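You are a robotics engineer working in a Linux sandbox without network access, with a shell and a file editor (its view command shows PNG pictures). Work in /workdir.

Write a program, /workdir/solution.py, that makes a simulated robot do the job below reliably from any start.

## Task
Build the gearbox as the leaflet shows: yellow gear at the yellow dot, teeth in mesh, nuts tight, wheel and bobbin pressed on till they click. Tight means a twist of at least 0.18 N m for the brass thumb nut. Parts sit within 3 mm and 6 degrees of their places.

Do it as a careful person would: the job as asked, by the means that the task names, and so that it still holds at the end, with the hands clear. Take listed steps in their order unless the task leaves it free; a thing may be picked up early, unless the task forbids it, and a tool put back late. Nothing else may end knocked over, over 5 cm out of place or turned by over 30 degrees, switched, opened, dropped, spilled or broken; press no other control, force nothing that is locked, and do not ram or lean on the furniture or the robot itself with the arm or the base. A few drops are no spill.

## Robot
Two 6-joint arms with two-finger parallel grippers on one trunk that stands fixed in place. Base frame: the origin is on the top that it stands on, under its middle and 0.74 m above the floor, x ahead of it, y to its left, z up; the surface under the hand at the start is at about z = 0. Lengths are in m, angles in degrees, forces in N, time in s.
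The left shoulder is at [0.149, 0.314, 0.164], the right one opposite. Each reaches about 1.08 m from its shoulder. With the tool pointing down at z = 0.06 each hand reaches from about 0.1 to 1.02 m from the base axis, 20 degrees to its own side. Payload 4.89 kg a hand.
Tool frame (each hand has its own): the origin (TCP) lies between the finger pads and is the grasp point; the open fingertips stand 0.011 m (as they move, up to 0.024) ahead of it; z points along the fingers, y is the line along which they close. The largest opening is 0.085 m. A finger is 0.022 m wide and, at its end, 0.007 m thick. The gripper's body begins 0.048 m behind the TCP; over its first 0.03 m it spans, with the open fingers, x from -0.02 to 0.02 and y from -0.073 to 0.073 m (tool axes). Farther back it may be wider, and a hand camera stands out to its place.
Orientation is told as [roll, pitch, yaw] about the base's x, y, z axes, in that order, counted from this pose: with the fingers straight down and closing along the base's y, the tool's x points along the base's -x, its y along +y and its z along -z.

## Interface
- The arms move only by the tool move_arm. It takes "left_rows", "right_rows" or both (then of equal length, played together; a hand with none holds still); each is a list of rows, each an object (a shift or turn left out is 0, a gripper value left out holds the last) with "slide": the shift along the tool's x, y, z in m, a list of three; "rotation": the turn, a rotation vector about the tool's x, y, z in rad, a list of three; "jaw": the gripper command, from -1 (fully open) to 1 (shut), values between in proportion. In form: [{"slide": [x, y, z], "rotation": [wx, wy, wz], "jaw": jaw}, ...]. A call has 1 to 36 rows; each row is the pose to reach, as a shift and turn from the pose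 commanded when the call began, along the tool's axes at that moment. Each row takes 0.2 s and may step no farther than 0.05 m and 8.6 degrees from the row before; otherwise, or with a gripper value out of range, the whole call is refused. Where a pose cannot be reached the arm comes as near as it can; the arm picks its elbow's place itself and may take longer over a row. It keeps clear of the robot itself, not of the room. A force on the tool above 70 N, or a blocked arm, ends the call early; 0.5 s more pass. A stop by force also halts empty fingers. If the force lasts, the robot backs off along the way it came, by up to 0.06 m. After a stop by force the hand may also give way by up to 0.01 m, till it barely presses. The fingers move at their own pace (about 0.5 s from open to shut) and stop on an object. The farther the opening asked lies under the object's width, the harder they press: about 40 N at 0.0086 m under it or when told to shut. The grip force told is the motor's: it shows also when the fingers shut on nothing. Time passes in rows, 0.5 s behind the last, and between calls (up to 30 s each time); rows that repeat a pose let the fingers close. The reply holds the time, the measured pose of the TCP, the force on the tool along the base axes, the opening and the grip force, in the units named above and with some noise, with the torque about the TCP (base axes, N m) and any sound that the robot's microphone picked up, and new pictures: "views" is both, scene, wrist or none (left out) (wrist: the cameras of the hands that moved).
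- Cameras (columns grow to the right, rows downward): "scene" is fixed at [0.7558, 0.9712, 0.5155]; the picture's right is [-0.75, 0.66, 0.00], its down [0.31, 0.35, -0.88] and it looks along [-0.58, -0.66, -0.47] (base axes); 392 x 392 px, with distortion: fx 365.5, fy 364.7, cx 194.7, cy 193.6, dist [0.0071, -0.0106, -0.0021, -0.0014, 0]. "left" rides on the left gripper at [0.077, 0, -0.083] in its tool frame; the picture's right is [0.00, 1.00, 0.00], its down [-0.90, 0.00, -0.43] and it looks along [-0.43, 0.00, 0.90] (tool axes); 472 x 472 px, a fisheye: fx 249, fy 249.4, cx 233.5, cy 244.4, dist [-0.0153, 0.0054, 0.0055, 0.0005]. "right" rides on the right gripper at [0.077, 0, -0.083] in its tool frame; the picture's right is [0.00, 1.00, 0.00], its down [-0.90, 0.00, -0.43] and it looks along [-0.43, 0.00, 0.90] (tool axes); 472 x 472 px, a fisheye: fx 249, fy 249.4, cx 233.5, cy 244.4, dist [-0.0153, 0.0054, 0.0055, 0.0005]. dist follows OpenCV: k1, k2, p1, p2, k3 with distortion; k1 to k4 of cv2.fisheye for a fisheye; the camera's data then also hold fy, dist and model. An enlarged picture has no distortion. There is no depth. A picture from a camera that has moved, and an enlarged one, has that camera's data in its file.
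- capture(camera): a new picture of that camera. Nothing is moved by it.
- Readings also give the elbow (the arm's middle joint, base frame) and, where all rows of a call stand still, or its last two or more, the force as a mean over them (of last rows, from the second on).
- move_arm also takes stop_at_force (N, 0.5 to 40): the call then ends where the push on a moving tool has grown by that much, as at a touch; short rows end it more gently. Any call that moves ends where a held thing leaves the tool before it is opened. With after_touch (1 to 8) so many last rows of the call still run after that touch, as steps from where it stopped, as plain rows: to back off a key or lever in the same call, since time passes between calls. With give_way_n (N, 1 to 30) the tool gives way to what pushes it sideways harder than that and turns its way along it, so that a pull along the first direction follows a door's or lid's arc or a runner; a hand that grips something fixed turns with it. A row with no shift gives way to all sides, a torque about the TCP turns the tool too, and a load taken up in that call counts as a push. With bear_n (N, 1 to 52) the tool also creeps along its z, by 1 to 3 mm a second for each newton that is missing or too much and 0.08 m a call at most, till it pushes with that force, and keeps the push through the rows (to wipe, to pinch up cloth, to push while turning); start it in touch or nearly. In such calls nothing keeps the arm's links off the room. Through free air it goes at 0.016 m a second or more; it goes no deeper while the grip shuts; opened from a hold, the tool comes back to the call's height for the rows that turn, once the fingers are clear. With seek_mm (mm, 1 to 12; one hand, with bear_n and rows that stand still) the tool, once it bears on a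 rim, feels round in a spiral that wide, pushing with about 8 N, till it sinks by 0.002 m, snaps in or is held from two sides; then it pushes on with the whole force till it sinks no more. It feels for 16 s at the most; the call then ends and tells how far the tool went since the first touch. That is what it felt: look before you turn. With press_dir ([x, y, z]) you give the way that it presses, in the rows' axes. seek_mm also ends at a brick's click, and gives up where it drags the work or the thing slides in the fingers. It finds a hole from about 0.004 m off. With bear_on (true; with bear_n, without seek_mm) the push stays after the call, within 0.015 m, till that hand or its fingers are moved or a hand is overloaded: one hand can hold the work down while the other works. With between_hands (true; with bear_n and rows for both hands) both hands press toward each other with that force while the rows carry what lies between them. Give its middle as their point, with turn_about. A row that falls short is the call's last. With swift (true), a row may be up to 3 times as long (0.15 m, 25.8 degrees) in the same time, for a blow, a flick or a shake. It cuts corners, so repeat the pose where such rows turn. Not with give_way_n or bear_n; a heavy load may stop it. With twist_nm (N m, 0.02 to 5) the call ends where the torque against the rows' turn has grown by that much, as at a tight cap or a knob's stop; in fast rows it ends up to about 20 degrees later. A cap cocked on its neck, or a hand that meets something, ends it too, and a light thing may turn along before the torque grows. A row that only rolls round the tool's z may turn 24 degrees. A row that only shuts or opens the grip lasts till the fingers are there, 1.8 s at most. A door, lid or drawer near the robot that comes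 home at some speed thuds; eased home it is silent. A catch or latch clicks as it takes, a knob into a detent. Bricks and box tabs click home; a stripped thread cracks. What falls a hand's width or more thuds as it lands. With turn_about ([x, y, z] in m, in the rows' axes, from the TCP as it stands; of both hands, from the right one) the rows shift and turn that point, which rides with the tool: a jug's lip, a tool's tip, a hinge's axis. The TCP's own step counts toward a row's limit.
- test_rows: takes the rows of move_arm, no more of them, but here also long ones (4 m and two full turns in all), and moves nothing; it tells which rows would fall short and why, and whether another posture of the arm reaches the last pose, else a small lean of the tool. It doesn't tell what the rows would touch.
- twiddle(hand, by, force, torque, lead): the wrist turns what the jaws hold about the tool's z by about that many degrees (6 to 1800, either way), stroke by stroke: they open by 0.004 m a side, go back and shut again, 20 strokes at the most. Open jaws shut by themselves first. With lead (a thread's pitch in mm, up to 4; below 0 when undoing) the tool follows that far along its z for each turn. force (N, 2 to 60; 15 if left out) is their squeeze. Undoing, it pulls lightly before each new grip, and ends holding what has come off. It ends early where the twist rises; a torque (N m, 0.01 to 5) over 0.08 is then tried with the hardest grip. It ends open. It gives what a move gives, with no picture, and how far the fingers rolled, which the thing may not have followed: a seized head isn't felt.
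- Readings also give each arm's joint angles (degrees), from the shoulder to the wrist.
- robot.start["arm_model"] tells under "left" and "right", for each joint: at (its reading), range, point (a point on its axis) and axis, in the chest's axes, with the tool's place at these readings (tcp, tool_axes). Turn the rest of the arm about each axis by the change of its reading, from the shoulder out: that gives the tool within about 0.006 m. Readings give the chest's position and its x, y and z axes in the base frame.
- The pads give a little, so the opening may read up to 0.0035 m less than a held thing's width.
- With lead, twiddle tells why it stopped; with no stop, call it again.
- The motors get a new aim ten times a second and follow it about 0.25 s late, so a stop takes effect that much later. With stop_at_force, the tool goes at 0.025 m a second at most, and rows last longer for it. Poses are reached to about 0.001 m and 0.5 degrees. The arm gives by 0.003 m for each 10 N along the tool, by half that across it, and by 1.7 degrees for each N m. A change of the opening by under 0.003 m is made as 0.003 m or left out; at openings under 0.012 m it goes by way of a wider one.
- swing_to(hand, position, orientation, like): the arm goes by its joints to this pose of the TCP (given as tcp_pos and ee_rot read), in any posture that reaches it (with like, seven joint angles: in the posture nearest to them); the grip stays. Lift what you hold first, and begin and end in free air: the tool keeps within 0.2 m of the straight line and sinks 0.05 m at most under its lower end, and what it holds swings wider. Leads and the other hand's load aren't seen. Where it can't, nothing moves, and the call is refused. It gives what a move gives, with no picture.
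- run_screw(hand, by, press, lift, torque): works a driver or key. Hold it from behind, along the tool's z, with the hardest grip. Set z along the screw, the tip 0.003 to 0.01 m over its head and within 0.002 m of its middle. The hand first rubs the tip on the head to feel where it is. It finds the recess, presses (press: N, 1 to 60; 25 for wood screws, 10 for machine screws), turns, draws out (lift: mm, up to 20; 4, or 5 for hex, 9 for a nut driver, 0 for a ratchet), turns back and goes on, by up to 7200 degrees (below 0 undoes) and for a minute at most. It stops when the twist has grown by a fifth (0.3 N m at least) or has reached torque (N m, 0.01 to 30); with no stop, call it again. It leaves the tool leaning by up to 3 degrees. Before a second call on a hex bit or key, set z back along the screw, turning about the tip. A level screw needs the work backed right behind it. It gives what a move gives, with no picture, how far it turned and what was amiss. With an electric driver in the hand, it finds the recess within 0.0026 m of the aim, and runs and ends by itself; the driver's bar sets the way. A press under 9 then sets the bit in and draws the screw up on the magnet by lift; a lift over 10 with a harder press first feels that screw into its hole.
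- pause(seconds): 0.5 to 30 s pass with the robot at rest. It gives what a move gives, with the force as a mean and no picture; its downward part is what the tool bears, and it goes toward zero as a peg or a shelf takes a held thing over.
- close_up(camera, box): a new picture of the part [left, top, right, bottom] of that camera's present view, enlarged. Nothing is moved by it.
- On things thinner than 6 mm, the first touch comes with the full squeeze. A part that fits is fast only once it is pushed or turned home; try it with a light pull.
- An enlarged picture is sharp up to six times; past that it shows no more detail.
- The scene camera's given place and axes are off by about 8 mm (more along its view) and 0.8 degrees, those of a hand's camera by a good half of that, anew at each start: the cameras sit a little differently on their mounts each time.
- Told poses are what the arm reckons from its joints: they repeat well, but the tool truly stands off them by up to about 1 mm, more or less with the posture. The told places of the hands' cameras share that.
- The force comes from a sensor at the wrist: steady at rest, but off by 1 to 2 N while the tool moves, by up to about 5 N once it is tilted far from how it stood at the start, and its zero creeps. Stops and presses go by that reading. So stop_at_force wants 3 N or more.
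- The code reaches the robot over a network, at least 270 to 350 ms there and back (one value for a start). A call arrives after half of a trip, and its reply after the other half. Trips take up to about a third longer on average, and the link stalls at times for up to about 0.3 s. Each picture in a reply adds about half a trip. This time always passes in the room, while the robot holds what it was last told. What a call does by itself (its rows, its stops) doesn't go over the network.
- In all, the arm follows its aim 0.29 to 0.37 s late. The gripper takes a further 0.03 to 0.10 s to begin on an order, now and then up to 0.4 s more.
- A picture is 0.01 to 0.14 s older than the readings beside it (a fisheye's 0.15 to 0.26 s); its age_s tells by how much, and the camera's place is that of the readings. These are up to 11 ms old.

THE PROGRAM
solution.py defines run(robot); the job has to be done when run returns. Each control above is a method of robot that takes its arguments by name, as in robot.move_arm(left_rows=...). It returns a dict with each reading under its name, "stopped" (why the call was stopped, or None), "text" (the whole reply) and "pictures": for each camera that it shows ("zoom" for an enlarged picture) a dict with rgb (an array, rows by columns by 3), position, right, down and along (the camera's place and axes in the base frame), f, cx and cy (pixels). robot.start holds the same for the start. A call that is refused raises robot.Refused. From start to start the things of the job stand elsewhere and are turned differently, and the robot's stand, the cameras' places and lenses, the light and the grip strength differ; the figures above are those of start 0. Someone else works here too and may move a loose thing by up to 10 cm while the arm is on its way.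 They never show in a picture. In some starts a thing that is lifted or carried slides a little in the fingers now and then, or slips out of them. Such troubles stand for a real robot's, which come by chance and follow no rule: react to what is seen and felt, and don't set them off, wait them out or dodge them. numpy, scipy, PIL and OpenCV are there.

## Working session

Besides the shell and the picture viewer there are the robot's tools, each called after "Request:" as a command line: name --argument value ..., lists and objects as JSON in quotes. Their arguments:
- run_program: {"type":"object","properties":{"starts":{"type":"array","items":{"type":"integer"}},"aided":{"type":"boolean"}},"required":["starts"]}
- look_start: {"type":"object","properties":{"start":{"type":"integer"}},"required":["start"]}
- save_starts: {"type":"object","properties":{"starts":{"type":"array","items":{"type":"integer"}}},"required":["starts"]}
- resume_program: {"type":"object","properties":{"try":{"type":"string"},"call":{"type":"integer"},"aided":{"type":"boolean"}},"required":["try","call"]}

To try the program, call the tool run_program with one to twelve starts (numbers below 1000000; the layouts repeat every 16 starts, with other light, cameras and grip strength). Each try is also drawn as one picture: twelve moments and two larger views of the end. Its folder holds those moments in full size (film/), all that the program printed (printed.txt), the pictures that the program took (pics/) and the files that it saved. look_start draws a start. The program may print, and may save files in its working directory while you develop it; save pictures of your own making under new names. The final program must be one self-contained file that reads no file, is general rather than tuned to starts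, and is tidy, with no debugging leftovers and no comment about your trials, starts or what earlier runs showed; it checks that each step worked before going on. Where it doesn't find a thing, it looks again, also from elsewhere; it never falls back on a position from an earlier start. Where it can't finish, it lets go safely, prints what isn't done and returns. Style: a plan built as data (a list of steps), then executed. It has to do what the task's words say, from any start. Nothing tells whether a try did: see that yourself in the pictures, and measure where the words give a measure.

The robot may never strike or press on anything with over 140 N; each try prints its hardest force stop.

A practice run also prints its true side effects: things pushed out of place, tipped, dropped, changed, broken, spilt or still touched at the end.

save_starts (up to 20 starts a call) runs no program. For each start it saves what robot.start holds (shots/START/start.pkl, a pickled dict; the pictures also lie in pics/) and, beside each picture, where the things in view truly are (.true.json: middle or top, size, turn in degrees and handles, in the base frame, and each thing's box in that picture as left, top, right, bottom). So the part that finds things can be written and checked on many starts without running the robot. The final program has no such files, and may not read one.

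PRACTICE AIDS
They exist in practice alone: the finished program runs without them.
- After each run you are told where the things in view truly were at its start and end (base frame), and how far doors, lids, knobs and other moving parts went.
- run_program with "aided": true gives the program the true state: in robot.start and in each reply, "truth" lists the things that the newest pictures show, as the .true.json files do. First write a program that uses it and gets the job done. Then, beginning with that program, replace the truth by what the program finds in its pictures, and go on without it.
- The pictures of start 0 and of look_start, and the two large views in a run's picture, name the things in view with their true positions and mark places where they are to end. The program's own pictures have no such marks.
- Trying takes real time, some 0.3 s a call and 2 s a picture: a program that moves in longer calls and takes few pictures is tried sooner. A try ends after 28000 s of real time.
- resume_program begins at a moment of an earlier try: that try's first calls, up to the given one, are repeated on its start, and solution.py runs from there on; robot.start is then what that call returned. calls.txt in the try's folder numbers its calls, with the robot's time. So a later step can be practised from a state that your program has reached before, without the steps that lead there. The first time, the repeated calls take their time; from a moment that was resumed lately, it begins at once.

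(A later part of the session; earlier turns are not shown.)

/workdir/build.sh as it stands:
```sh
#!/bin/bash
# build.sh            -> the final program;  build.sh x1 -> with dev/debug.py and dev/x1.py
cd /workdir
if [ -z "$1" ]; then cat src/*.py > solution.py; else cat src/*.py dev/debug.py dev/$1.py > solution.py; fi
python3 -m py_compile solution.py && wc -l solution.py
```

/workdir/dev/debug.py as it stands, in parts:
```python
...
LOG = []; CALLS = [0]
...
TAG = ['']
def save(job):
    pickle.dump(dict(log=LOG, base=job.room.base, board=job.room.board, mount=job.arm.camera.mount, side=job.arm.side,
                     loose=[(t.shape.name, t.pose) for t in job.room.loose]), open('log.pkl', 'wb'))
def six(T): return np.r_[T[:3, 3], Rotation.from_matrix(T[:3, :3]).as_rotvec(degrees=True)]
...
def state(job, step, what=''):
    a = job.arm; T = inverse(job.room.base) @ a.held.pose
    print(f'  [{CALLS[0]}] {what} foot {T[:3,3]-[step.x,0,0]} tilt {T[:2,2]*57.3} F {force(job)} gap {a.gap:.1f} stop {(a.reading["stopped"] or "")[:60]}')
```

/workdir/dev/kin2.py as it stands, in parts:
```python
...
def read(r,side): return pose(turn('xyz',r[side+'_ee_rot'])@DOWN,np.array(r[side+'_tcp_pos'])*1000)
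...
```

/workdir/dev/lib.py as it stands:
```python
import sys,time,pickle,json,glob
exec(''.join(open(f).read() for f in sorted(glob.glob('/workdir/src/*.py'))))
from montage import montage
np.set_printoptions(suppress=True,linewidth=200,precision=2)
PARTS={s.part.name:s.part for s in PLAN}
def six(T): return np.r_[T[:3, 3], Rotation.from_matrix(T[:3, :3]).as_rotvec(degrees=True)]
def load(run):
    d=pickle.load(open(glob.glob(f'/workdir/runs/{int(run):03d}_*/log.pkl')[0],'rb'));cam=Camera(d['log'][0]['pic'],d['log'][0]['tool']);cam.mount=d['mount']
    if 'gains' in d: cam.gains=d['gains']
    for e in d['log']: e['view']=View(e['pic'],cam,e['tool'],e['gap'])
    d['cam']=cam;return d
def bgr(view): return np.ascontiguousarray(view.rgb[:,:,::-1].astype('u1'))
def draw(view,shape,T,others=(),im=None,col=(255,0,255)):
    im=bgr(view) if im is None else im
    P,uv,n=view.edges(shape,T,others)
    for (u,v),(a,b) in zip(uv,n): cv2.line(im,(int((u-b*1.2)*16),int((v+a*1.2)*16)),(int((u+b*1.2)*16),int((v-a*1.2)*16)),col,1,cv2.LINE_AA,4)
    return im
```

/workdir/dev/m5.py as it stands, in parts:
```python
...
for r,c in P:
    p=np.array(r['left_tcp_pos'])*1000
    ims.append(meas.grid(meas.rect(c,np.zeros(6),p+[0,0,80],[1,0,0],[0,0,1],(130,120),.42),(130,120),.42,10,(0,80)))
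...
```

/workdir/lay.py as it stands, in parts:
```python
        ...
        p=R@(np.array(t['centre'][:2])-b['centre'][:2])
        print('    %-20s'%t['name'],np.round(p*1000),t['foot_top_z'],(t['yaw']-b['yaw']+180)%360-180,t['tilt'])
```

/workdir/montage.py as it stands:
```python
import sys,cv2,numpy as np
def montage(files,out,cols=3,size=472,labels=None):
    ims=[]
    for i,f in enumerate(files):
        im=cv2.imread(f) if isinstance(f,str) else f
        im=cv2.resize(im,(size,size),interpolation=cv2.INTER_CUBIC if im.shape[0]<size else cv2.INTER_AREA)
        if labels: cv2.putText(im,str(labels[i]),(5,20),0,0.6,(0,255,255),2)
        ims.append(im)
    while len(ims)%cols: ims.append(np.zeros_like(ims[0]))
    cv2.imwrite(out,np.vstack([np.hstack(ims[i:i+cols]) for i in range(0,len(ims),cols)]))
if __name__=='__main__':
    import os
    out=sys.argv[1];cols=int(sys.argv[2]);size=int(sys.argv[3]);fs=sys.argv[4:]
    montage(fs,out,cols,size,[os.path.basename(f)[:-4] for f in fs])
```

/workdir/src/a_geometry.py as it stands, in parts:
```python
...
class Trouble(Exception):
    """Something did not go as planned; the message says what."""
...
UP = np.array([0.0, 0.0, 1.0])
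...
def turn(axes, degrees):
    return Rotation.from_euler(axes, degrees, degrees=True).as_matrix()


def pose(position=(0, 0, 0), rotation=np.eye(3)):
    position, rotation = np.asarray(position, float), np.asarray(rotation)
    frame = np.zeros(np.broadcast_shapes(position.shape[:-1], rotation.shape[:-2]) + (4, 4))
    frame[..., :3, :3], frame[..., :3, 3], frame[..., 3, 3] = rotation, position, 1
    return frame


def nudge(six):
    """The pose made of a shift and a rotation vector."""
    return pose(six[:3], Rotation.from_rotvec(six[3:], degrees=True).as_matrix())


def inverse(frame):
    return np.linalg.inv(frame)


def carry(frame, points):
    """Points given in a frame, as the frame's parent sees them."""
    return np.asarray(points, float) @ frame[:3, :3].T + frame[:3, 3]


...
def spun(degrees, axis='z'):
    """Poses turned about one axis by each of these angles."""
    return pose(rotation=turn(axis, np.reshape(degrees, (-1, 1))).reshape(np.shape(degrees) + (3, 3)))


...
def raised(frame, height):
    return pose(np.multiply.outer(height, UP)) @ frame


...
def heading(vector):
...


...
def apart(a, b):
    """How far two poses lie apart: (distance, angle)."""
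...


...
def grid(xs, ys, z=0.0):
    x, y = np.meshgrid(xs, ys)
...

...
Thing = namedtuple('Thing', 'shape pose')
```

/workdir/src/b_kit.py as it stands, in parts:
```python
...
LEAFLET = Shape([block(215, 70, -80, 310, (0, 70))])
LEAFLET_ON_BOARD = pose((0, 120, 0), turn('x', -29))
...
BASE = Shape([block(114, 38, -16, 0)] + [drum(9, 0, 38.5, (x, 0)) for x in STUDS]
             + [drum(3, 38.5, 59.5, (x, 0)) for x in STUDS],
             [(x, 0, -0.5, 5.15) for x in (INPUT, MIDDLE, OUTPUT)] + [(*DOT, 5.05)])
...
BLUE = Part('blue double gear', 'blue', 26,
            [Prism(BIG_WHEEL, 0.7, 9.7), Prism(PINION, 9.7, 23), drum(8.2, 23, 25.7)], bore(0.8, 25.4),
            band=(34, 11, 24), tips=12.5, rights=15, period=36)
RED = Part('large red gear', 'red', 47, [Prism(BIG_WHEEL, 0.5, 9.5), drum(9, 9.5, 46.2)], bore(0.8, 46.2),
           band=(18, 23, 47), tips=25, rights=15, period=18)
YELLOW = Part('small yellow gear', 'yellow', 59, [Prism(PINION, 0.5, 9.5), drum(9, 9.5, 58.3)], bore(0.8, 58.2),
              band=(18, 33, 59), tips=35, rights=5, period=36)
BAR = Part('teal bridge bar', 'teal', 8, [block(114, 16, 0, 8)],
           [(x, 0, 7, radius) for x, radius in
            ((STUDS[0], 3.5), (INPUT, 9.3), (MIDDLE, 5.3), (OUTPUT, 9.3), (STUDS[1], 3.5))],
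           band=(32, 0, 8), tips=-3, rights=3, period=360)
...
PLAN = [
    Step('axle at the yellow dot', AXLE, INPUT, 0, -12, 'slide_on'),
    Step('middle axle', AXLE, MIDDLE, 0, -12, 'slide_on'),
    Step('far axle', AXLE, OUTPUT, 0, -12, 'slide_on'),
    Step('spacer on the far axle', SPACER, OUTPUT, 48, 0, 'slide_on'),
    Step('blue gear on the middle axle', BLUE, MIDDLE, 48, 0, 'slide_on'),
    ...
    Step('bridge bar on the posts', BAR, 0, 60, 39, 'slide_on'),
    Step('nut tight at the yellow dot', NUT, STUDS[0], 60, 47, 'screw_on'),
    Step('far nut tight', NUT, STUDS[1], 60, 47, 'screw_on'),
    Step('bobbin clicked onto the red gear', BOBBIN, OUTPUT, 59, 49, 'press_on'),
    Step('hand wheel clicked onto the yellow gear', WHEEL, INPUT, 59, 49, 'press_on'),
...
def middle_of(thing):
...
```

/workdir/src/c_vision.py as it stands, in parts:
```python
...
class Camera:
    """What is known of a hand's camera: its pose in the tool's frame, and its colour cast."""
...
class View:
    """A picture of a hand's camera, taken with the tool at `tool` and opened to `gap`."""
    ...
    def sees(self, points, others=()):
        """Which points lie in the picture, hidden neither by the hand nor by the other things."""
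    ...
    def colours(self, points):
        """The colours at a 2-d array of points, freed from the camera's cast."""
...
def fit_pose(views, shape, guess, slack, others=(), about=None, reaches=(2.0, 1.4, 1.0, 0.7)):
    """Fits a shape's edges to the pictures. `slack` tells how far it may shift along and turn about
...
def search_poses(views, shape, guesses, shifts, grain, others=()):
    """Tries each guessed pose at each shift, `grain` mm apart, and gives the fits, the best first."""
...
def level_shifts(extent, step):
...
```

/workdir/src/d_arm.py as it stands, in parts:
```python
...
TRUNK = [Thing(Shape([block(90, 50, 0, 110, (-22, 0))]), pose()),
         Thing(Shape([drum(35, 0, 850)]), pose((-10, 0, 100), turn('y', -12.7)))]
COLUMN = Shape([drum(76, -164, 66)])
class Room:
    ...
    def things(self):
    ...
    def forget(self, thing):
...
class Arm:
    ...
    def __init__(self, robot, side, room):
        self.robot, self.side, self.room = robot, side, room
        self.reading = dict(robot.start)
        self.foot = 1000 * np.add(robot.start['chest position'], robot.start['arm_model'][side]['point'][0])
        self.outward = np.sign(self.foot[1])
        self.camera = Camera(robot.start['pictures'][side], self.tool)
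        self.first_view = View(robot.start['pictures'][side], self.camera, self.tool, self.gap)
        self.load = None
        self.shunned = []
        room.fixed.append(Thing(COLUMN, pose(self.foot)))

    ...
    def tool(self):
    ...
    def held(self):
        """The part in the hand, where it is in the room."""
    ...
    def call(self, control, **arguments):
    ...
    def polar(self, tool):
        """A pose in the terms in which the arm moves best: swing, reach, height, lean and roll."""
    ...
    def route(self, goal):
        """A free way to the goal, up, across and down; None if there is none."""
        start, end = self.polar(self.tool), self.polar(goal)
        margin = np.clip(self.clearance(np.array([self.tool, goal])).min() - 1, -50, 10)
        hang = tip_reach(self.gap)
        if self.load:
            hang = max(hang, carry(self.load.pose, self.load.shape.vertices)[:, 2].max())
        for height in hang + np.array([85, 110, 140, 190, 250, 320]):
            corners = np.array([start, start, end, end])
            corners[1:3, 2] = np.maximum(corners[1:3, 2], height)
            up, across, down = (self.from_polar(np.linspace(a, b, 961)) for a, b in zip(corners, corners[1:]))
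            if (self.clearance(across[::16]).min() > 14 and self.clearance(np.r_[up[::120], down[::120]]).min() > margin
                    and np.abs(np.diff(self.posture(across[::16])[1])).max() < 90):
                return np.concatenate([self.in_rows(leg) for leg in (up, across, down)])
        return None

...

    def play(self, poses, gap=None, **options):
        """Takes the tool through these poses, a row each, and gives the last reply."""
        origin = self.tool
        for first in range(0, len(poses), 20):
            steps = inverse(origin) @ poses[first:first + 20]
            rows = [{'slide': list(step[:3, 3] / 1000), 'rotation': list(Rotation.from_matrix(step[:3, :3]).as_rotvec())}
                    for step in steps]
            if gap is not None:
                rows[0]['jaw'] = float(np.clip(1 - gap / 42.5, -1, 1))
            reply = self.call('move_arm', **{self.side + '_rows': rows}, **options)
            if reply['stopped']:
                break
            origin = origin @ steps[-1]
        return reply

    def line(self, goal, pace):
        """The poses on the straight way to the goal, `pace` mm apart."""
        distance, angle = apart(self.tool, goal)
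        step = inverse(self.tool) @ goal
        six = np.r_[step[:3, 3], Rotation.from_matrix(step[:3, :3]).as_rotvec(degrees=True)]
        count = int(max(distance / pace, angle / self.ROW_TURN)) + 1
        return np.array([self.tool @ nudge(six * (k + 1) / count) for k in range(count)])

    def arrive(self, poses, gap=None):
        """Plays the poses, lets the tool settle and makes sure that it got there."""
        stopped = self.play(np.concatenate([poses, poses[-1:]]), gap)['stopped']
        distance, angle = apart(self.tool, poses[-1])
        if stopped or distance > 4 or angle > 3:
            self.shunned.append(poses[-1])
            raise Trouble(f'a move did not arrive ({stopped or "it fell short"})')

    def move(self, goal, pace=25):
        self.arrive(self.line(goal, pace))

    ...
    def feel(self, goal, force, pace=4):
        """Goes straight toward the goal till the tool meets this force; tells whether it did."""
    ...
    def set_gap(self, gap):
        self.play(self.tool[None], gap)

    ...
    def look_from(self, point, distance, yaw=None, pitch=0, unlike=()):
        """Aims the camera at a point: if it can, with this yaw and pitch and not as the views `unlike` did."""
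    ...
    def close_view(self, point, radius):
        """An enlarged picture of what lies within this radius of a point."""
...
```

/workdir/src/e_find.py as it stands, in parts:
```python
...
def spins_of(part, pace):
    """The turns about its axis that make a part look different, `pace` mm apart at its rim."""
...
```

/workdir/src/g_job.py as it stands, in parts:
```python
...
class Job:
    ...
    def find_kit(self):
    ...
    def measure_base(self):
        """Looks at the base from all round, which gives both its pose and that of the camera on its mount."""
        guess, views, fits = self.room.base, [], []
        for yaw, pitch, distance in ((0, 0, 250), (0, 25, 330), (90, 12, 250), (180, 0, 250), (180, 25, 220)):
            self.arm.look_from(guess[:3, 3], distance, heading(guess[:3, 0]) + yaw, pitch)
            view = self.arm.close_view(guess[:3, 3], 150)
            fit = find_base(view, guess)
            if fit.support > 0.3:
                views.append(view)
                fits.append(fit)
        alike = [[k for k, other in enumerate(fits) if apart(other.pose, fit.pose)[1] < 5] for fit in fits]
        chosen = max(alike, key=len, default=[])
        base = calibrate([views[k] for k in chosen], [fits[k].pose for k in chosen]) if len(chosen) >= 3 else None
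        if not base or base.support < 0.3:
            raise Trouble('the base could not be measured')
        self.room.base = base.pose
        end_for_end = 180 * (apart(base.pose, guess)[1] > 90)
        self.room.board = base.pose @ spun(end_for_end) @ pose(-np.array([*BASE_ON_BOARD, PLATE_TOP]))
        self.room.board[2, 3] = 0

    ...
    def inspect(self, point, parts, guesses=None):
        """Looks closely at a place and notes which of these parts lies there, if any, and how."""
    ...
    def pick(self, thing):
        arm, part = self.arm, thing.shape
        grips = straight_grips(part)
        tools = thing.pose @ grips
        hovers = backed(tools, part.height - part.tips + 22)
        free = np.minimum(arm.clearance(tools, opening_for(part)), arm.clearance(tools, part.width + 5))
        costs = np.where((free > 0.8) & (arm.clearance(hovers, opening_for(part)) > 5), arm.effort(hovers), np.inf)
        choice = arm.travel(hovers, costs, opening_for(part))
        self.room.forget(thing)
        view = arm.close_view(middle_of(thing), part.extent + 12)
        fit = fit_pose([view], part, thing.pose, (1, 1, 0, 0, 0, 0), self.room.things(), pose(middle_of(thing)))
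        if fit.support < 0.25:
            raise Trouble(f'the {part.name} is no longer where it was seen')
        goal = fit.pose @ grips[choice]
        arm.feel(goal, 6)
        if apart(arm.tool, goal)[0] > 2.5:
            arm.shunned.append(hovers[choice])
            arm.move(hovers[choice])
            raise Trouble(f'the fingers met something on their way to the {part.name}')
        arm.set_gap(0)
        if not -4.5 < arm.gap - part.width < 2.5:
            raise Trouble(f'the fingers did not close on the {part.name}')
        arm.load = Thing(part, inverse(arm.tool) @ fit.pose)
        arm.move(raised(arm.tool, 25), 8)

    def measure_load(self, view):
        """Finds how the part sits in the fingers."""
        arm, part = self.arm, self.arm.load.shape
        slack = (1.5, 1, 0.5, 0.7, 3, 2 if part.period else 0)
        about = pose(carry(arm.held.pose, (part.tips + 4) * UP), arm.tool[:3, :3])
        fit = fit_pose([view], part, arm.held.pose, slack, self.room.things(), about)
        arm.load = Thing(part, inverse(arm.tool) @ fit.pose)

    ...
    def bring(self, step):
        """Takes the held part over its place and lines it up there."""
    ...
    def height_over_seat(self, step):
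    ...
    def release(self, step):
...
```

```bash
cd /workdir && python3 - <<'EOF'
p='src/a_geometry.py';s=open(p).read()
s=s.replace('''def inverse(frame):''','''def part_way(start, end, share):
    """The pose that lies this share of the straight way from one pose to another."""
    step = inverse(start) @ end
    return start @ nudge(share * np.r_[step[:3, 3], Rotation.from_matrix(step[:3, :3]).as_rotvec(degrees=True)])


def inverse(frame):''')
open(p,'w').write(s)
p='src/d_arm.py';s=open(p).read()
s=s.replace("        self.load = None\n        self.shunned","        self.aim = self.tool\n        self.load = None\n        self.shunned")
old=s[s.index("    def play(self"):s.index("    def move(self")]
s=s.replace(old,'''    def play(self, poses, gap=None, **options):
        """Takes the tool through these poses, a row each, and gives the last reply."""
        for first in range(0, len(poses), 20):
            steps = inverse(self.aim) @ poses[first:first + 20]
            rows = [{'slide': list(step[:3, 3] / 1000), 'rotation': list(Rotation.from_matrix(step[:3, :3]).as_rotvec())}
                    for step in steps]
            if gap is not None:
                rows[0]['jaw'] = float(np.clip(1 - gap / 42.5, -1, 1))
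            reply = self.call('move_arm', **{self.side + '_rows': rows}, **options)
            self.aim = self.aim @ steps[-1]
            if reply['stopped'] or 'bear_n' in options or apart(self.aim, self.tool)[0] > 4:
                self.aim = self.tool
                break
        return reply

    def line(self, goal, pace):
        """The poses on the straight way to the goal, `pace` mm apart."""
        distance, angle = apart(self.aim, goal)
        count = int(max(distance / pace, angle / self.ROW_TURN)) + 1
        return np.array([part_way(self.aim, goal, (k + 1) / count) for k in range(count)])

    def arrive(self, poses, gap=None):
        """Plays the poses, lets the tool settle and makes sure that it got there."""
        stopped = self.play(np.concatenate([poses, poses[-1:]]), gap)['stopped']
        distance, angle = apart(self.tool, poses[-1])
        if stopped or distance > 4 or angle > 3:
            self.shunned.append(poses[-1])
            raise Trouble(f'a move did not arrive ({stopped or "it fell short"})')
        # The tool scatters round the commanded pose, so its readings on average tell where that is.
        self.aim = part_way(self.aim, self.tool, 0.3)

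''')
s=s.replace("self.play(self.tool[None], gap)","self.play(self.aim[None], gap)")
s=s.replace("start, end = self.polar(self.tool), self.polar(goal)","start, end = self.polar(self.aim), self.polar(goal)")
open(p,'w').write(s)
p='src/g_job.py';s=open(p).read()
s=s.replace('''        for yaw, pitch, distance in ((0, 0, 250), (0, 25, 330), (90, 12, 250), (180, 0, 250), (180, 25, 220)):
            self.arm.look_from(guess[:3, 3], distance, heading(guess[:3, 0]) + yaw, pitch)
            view = self.arm.close_view(guess[:3, 3], 150)''','''        for x, yaw, pitch, distance in ((-70, 0, 0, 200), (70, 0, 0, 200), (0, 0, 25, 300), (0, 90, 0, 250),
                                        (70, 180, 0, 200), (-70, 180, 0, 200), (0, 180, 25, 220)):
            self.arm.look_from(carry(guess, (x, 0, 0)), distance, heading(guess[:3, 0]) + yaw, pitch)
            view = self.arm.close_view(carry(guess, (x / 2, 0, 0)), 150)''')
old=s[s.index("        slack = (1.5, 1, 0.5"):s.index("        arm.load = Thing(part, inverse(arm.tool) @ fit.pose)\n\n    def place_of")]
s=s.replace(old,'''        slack = (1.5, 1, 0.3, 0.4, 1, 2 if part.period else 0)
        others = self.room.things()
        rough = search_poses([view], part, [arm.held.pose], level_shifts(3, 0.5), 1, others)[0].pose
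        about = pose(carry(rough, (part.tips + 4) * UP), arm.tool[:3, :3])
        fit = fit_pose([view], part, rough, slack, others, about, (1.2, 0.8, 0.6))
''')
open(p,'w').write(s)
EOF
cat > dev/x3.py <<'EOF'
def run(robot):
    job = Job(robot); t0 = time.time()
    try:
        job.find_kit(); job.measure_base(); arm = job.arm; room = job.room
        print('base', six(room.base), 'mount', six(arm.camera.mount), time.time() - t0)
        parts = {s.part.name: s.part for s in PLAN}; truth = {}
        for r in [robot.start] + LOG:
            for t in r.get('truth') or []: truth[(t['name'], tuple(np.round(t['centre'], 2)))] = t
        for t in truth.values():
            if t['name'] in parts:
                p = parts[t['name']]; c = 1000 * np.array(t['centre']); c[2] = 1000 * t['foot_top_z'][0] + room.base[2, 3] - 30
                room.loose.append(Thing(p, pose(c, room.board[:3, :3] @ turn('z', 9 if p is BLUE else 0))))
        for step in PLAN:
            TAG[0] = step.label; print(step.label)
            thing = [t for t in room.loose if t.shape is step.part][0]
            if step.part.period and step.part is not BAR:
                room.forget(thing); job.inspect(middle_of(thing), [step.part], thing.pose @ spins_of(step.part, 2)); thing = room.loose[-1]
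            job.pick(thing); before = arm.load.pose
            job.bring(step); print('  in hand', arm.load.pose[:3, 3], arm.load.pose[:3, 3] - before[:3, 3], arm.load.pose[:2, 2] * 57.3); state(job, step, 'hover')
            for k in range(6):
                arm.feel(raised(arm.aim, -job.height_over_seat(step) - 8), 10); state(job, step, 'felt')
                h = job.height_over_seat(step)
                if h < 2 or step.way != 'slide_on': break
                if step.part in (RED, YELLOW) and h < 15:
                    arm.move(raised(arm.aim, 2)); c = pose(arm.held.pose[:3, 3]); arm.move(c @ spun(step.part.period / 3) @ inverse(c) @ arm.aim)
                else:
                    r = arm.play(np.array([arm.aim] * 3), bear_n=10, seek_mm=4); print(r['text'][:400]); state(job, step, 'sought')
            else: break
            if step.way == 'screw_on':
                for k in range(4):
                    r = arm.call('twiddle', hand=arm.side, by=1080, force=15, torque=0.25, lead=1.0); arm.aim = arm.tool; print(r['text'][:r['text'].find('left_tcp')][:600], [k for k in r if 'left' not in k and 'right' not in k]); state(job, step, 'twiddled')
                    v = arm.close_view(middle_of(arm.held), 35)
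                    if r['stopped']: break
            if step.way == 'press_on':
                for f in (20, 30, 40):
                    r = arm.play(arm.line(raised(arm.aim, -25), 2), stop_at_force=f); print(r['text'][:r['text'].find('left_tcp')][:400], [k for k in r if 'left' not in k and 'right' not in k]); state(job, step, 'pressed')
                    v = arm.close_view(middle_of(arm.held), 40)
                    if 'click' in r['text']: break
            job.release(step)
        for yaw in (0, 90, 180):
            arm.look_from(room.base[:3, 3] + 40 * UP, 230, heading(room.base[:3, 0]) + yaw, -20); arm.close_view(room.base[:3, 3] + 40 * UP, 130)
    except Exception: traceback.print_exc(file=__import__('sys').stdout)
    save(job)
EOF
./build.sh x3 && python3 dev/fake.py | tail -1
```

```text
1174 solution.py
[320.99  16.49 151.71] [-62.05 417.04 181.71  -0.13   0.42  17.05] 119 5.0
```

Request:
run_program --starts '[8]' --aided true

```text
start 8: the program ran to its end; ended at 97 s after 48 calls; force stops 0; side effects: none; picture: runs/011_start8/film.png
truly, at the start (base frame, m): steel axle middle [0.148, -0.014, 0.048], turned -45.0 degrees; steel axle middle [0.18, -0.046, 0.048], turned -45.0 degrees; steel axle middle [0.212, -0.078, 0.048], turned -45.0 degrees; small yellow gear middle [0.166, -0.138, 0.044], turned -45.0 degrees; blue double gear middle [0.463, -0.35, 0.027], turned -45.0 degrees; white spacer middle [0.289, -0.476, 0.006], turned -92.0 degrees; white spacer middle [0.091, -0.134, 0.02], turned 96.0 degrees; large red gear middle [0.468, -0.454, 0.038], turned -45.0 degrees; teal bridge bar middle [0.343, -0.209, 0.03], turned -45.0 degrees; brass thumb nut middle [0.111, -0.214, 0.022], turned 131.0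 degrees; brass thumb nut middle [0.398, -0.498, 0.022], turned 27.0 degrees; black hand wheel middle [0.106, -0.078, 0.023], turned -45.0 degrees; green bobbin middle [0.541, -0.399, 0.029], turned -45.0 degrees; gearbox leaflet middle [0.431, -0.064, 0.133], turned -46.0 degrees
truly, at the end (base frame, m): steel axle middle [0.232, -0.246, 0.048], turned -75.0 degrees; steel axle middle [0.264, -0.278, 0.048], turned -90.0 degrees; steel axle middle [0.296, -0.309, 0.048], turned -90.0 degrees; small yellow gear middle [0.166, -0.138, 0.044], turned -45.0 degrees; blue double gear middle [0.463, -0.35, 0.027], turned -45.0 degrees; white spacer middle [0.289, -0.476, 0.006], turned -92.0 degrees; white spacer middle [0.091, -0.134, 0.02], turned 96.0 degrees; large red gear middle [0.468, -0.454, 0.038], turned -45.0 degrees; teal bridge bar middle [0.343, -0.209, 0.03], turned -45.0 degrees; brass thumb nut middle [0.398, -0.498, 0.022], turned 27.0 degrees; black hand wheel middle [0.106, -0.078, 0.023], turned -45.0 degrees; green bobbin middle [0.541, -0.399, 0.029], turned -45.0 degrees; gearbox base middle [0.269, -0.283, 0.052], turned -45.0 degrees; gearbox kit board middle [0.294, -0.258, 0.015], turned -45.0 degrees; gearbox leaflet middle [0.431, -0.064, 0.133], turned -46.0 degrees
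base [ 268.78 -282.64   29.95    0.      0.    -44.96] mount [ 80.97  -1.23 -86.51 -20.02 -19.85  87.99] 40.04374551773071
axle at the yellow dot
  in hand [-0.37  0.24 61.88] [-0.31  0.24  0.03] [-0.07  0.64]
  [23] hover foot [ 0.03 -0.25  2.68] tilt [0.03 0.16] F [-0.07 -0.07  0.  ] gap 10.0 stop 
  [24] felt foot [  0.17   0.03 -12.02] tilt [0.03 0.16] F [-0.85  0.71  0.2 ] gap 10.0 stop stopped in row 6 (right hand): the force on the tool changed
middle axle
  in hand [ 0.18  0.07 62.3 ] [-0.41 -0.12  0.05] [0.17 0.79]
  [34] hover foot [0.32 0.18 2.55] tilt [-0.23 -0.19] F [ 0.14  0.42 -0.4 ] gap 10.0 stop 
  [35] felt foot [  0.32   0.04 -12.05] tilt [-0.23 -0.19] F [-0.64 -0.49  1.6 ] gap 10.0 stop stopped in row 6 (right hand): the force on the tool changed
far axle
  in hand [-1.25  0.17 62.4 ] [-0.7  -0.23  0.05] [-0.32  0.72]
  [45] hover foot [-0.13  0.22  3.06] tilt [-0.02 -0.22] F [-0.64  0.64  0.  ] gap 10.0 stop 
  [46] felt foot [  0.08   0.29 -12.34] tilt [-0.02 -0.22] F [-0.99  0.    1.1 ] gap 10.0 stop stopped in row 6 (right hand): the force on the tool changed
spacer on the far axle
Traceback (most recent call last):
  File "solution.py", line 1149, in run
    job.pick(thing); before = arm.load.pose
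    ~~~~~~~~^^^^^^^
  File "solution.py", line 1056, in pick
    choice = arm.travel(hovers, costs, opening_for(part))
  File "solution.py", line 858, in travel
    raise Trouble('there is no free way to where the hand is needed')
<run_path>.Trouble: there is no free way to where the hand is needed
```

```bash
cd /workdir && cat > dev/t7.py <<'EOF'
exec(open('dev/lib.py').read())
d=pickle.load(open('runs/009_start8/log.pkl','rb'));d2=pickle.load(open('runs/011_start8/log.pkl','rb'))
cam=Camera(d['log'][0]['pic'],d['log'][0]['tool']);cam.mount=d2['mount'];B=d2['board']
V=[View(e['pic'],cam,e['tool'],e['gap']) for e in d['log'] if e['tag']=='overview']
P=carry(B,grid(np.arange(-450,450,1.5),np.arange(200,-300,-1.5),14))
oth=[Thing(LEAFLET,B@LEAFLET_ON_BOARD),Thing(BASE,d2['base']),Thing(COLUMN,pose([60,-420,164]))]+TRUNK
ims=[]
for v in V:
    s=v.sees(P.reshape(-1,3),oth).reshape(P.shape[:2]);ims.append(np.clip(v.colours(P)*(0.4+0.6*s[...,None]),0,255)[:,:,::-1].astype('u1'))
ims.append(cv2.resize(bgr(V[1]),(600,334)))
cv2.imwrite('pics/a.png',np.vstack([np.hstack(ims[:3]),np.hstack(ims[3:])]))
EOF
rm -f pics/a.png; python3 dev/t7.py
```

```text
(no output)
```

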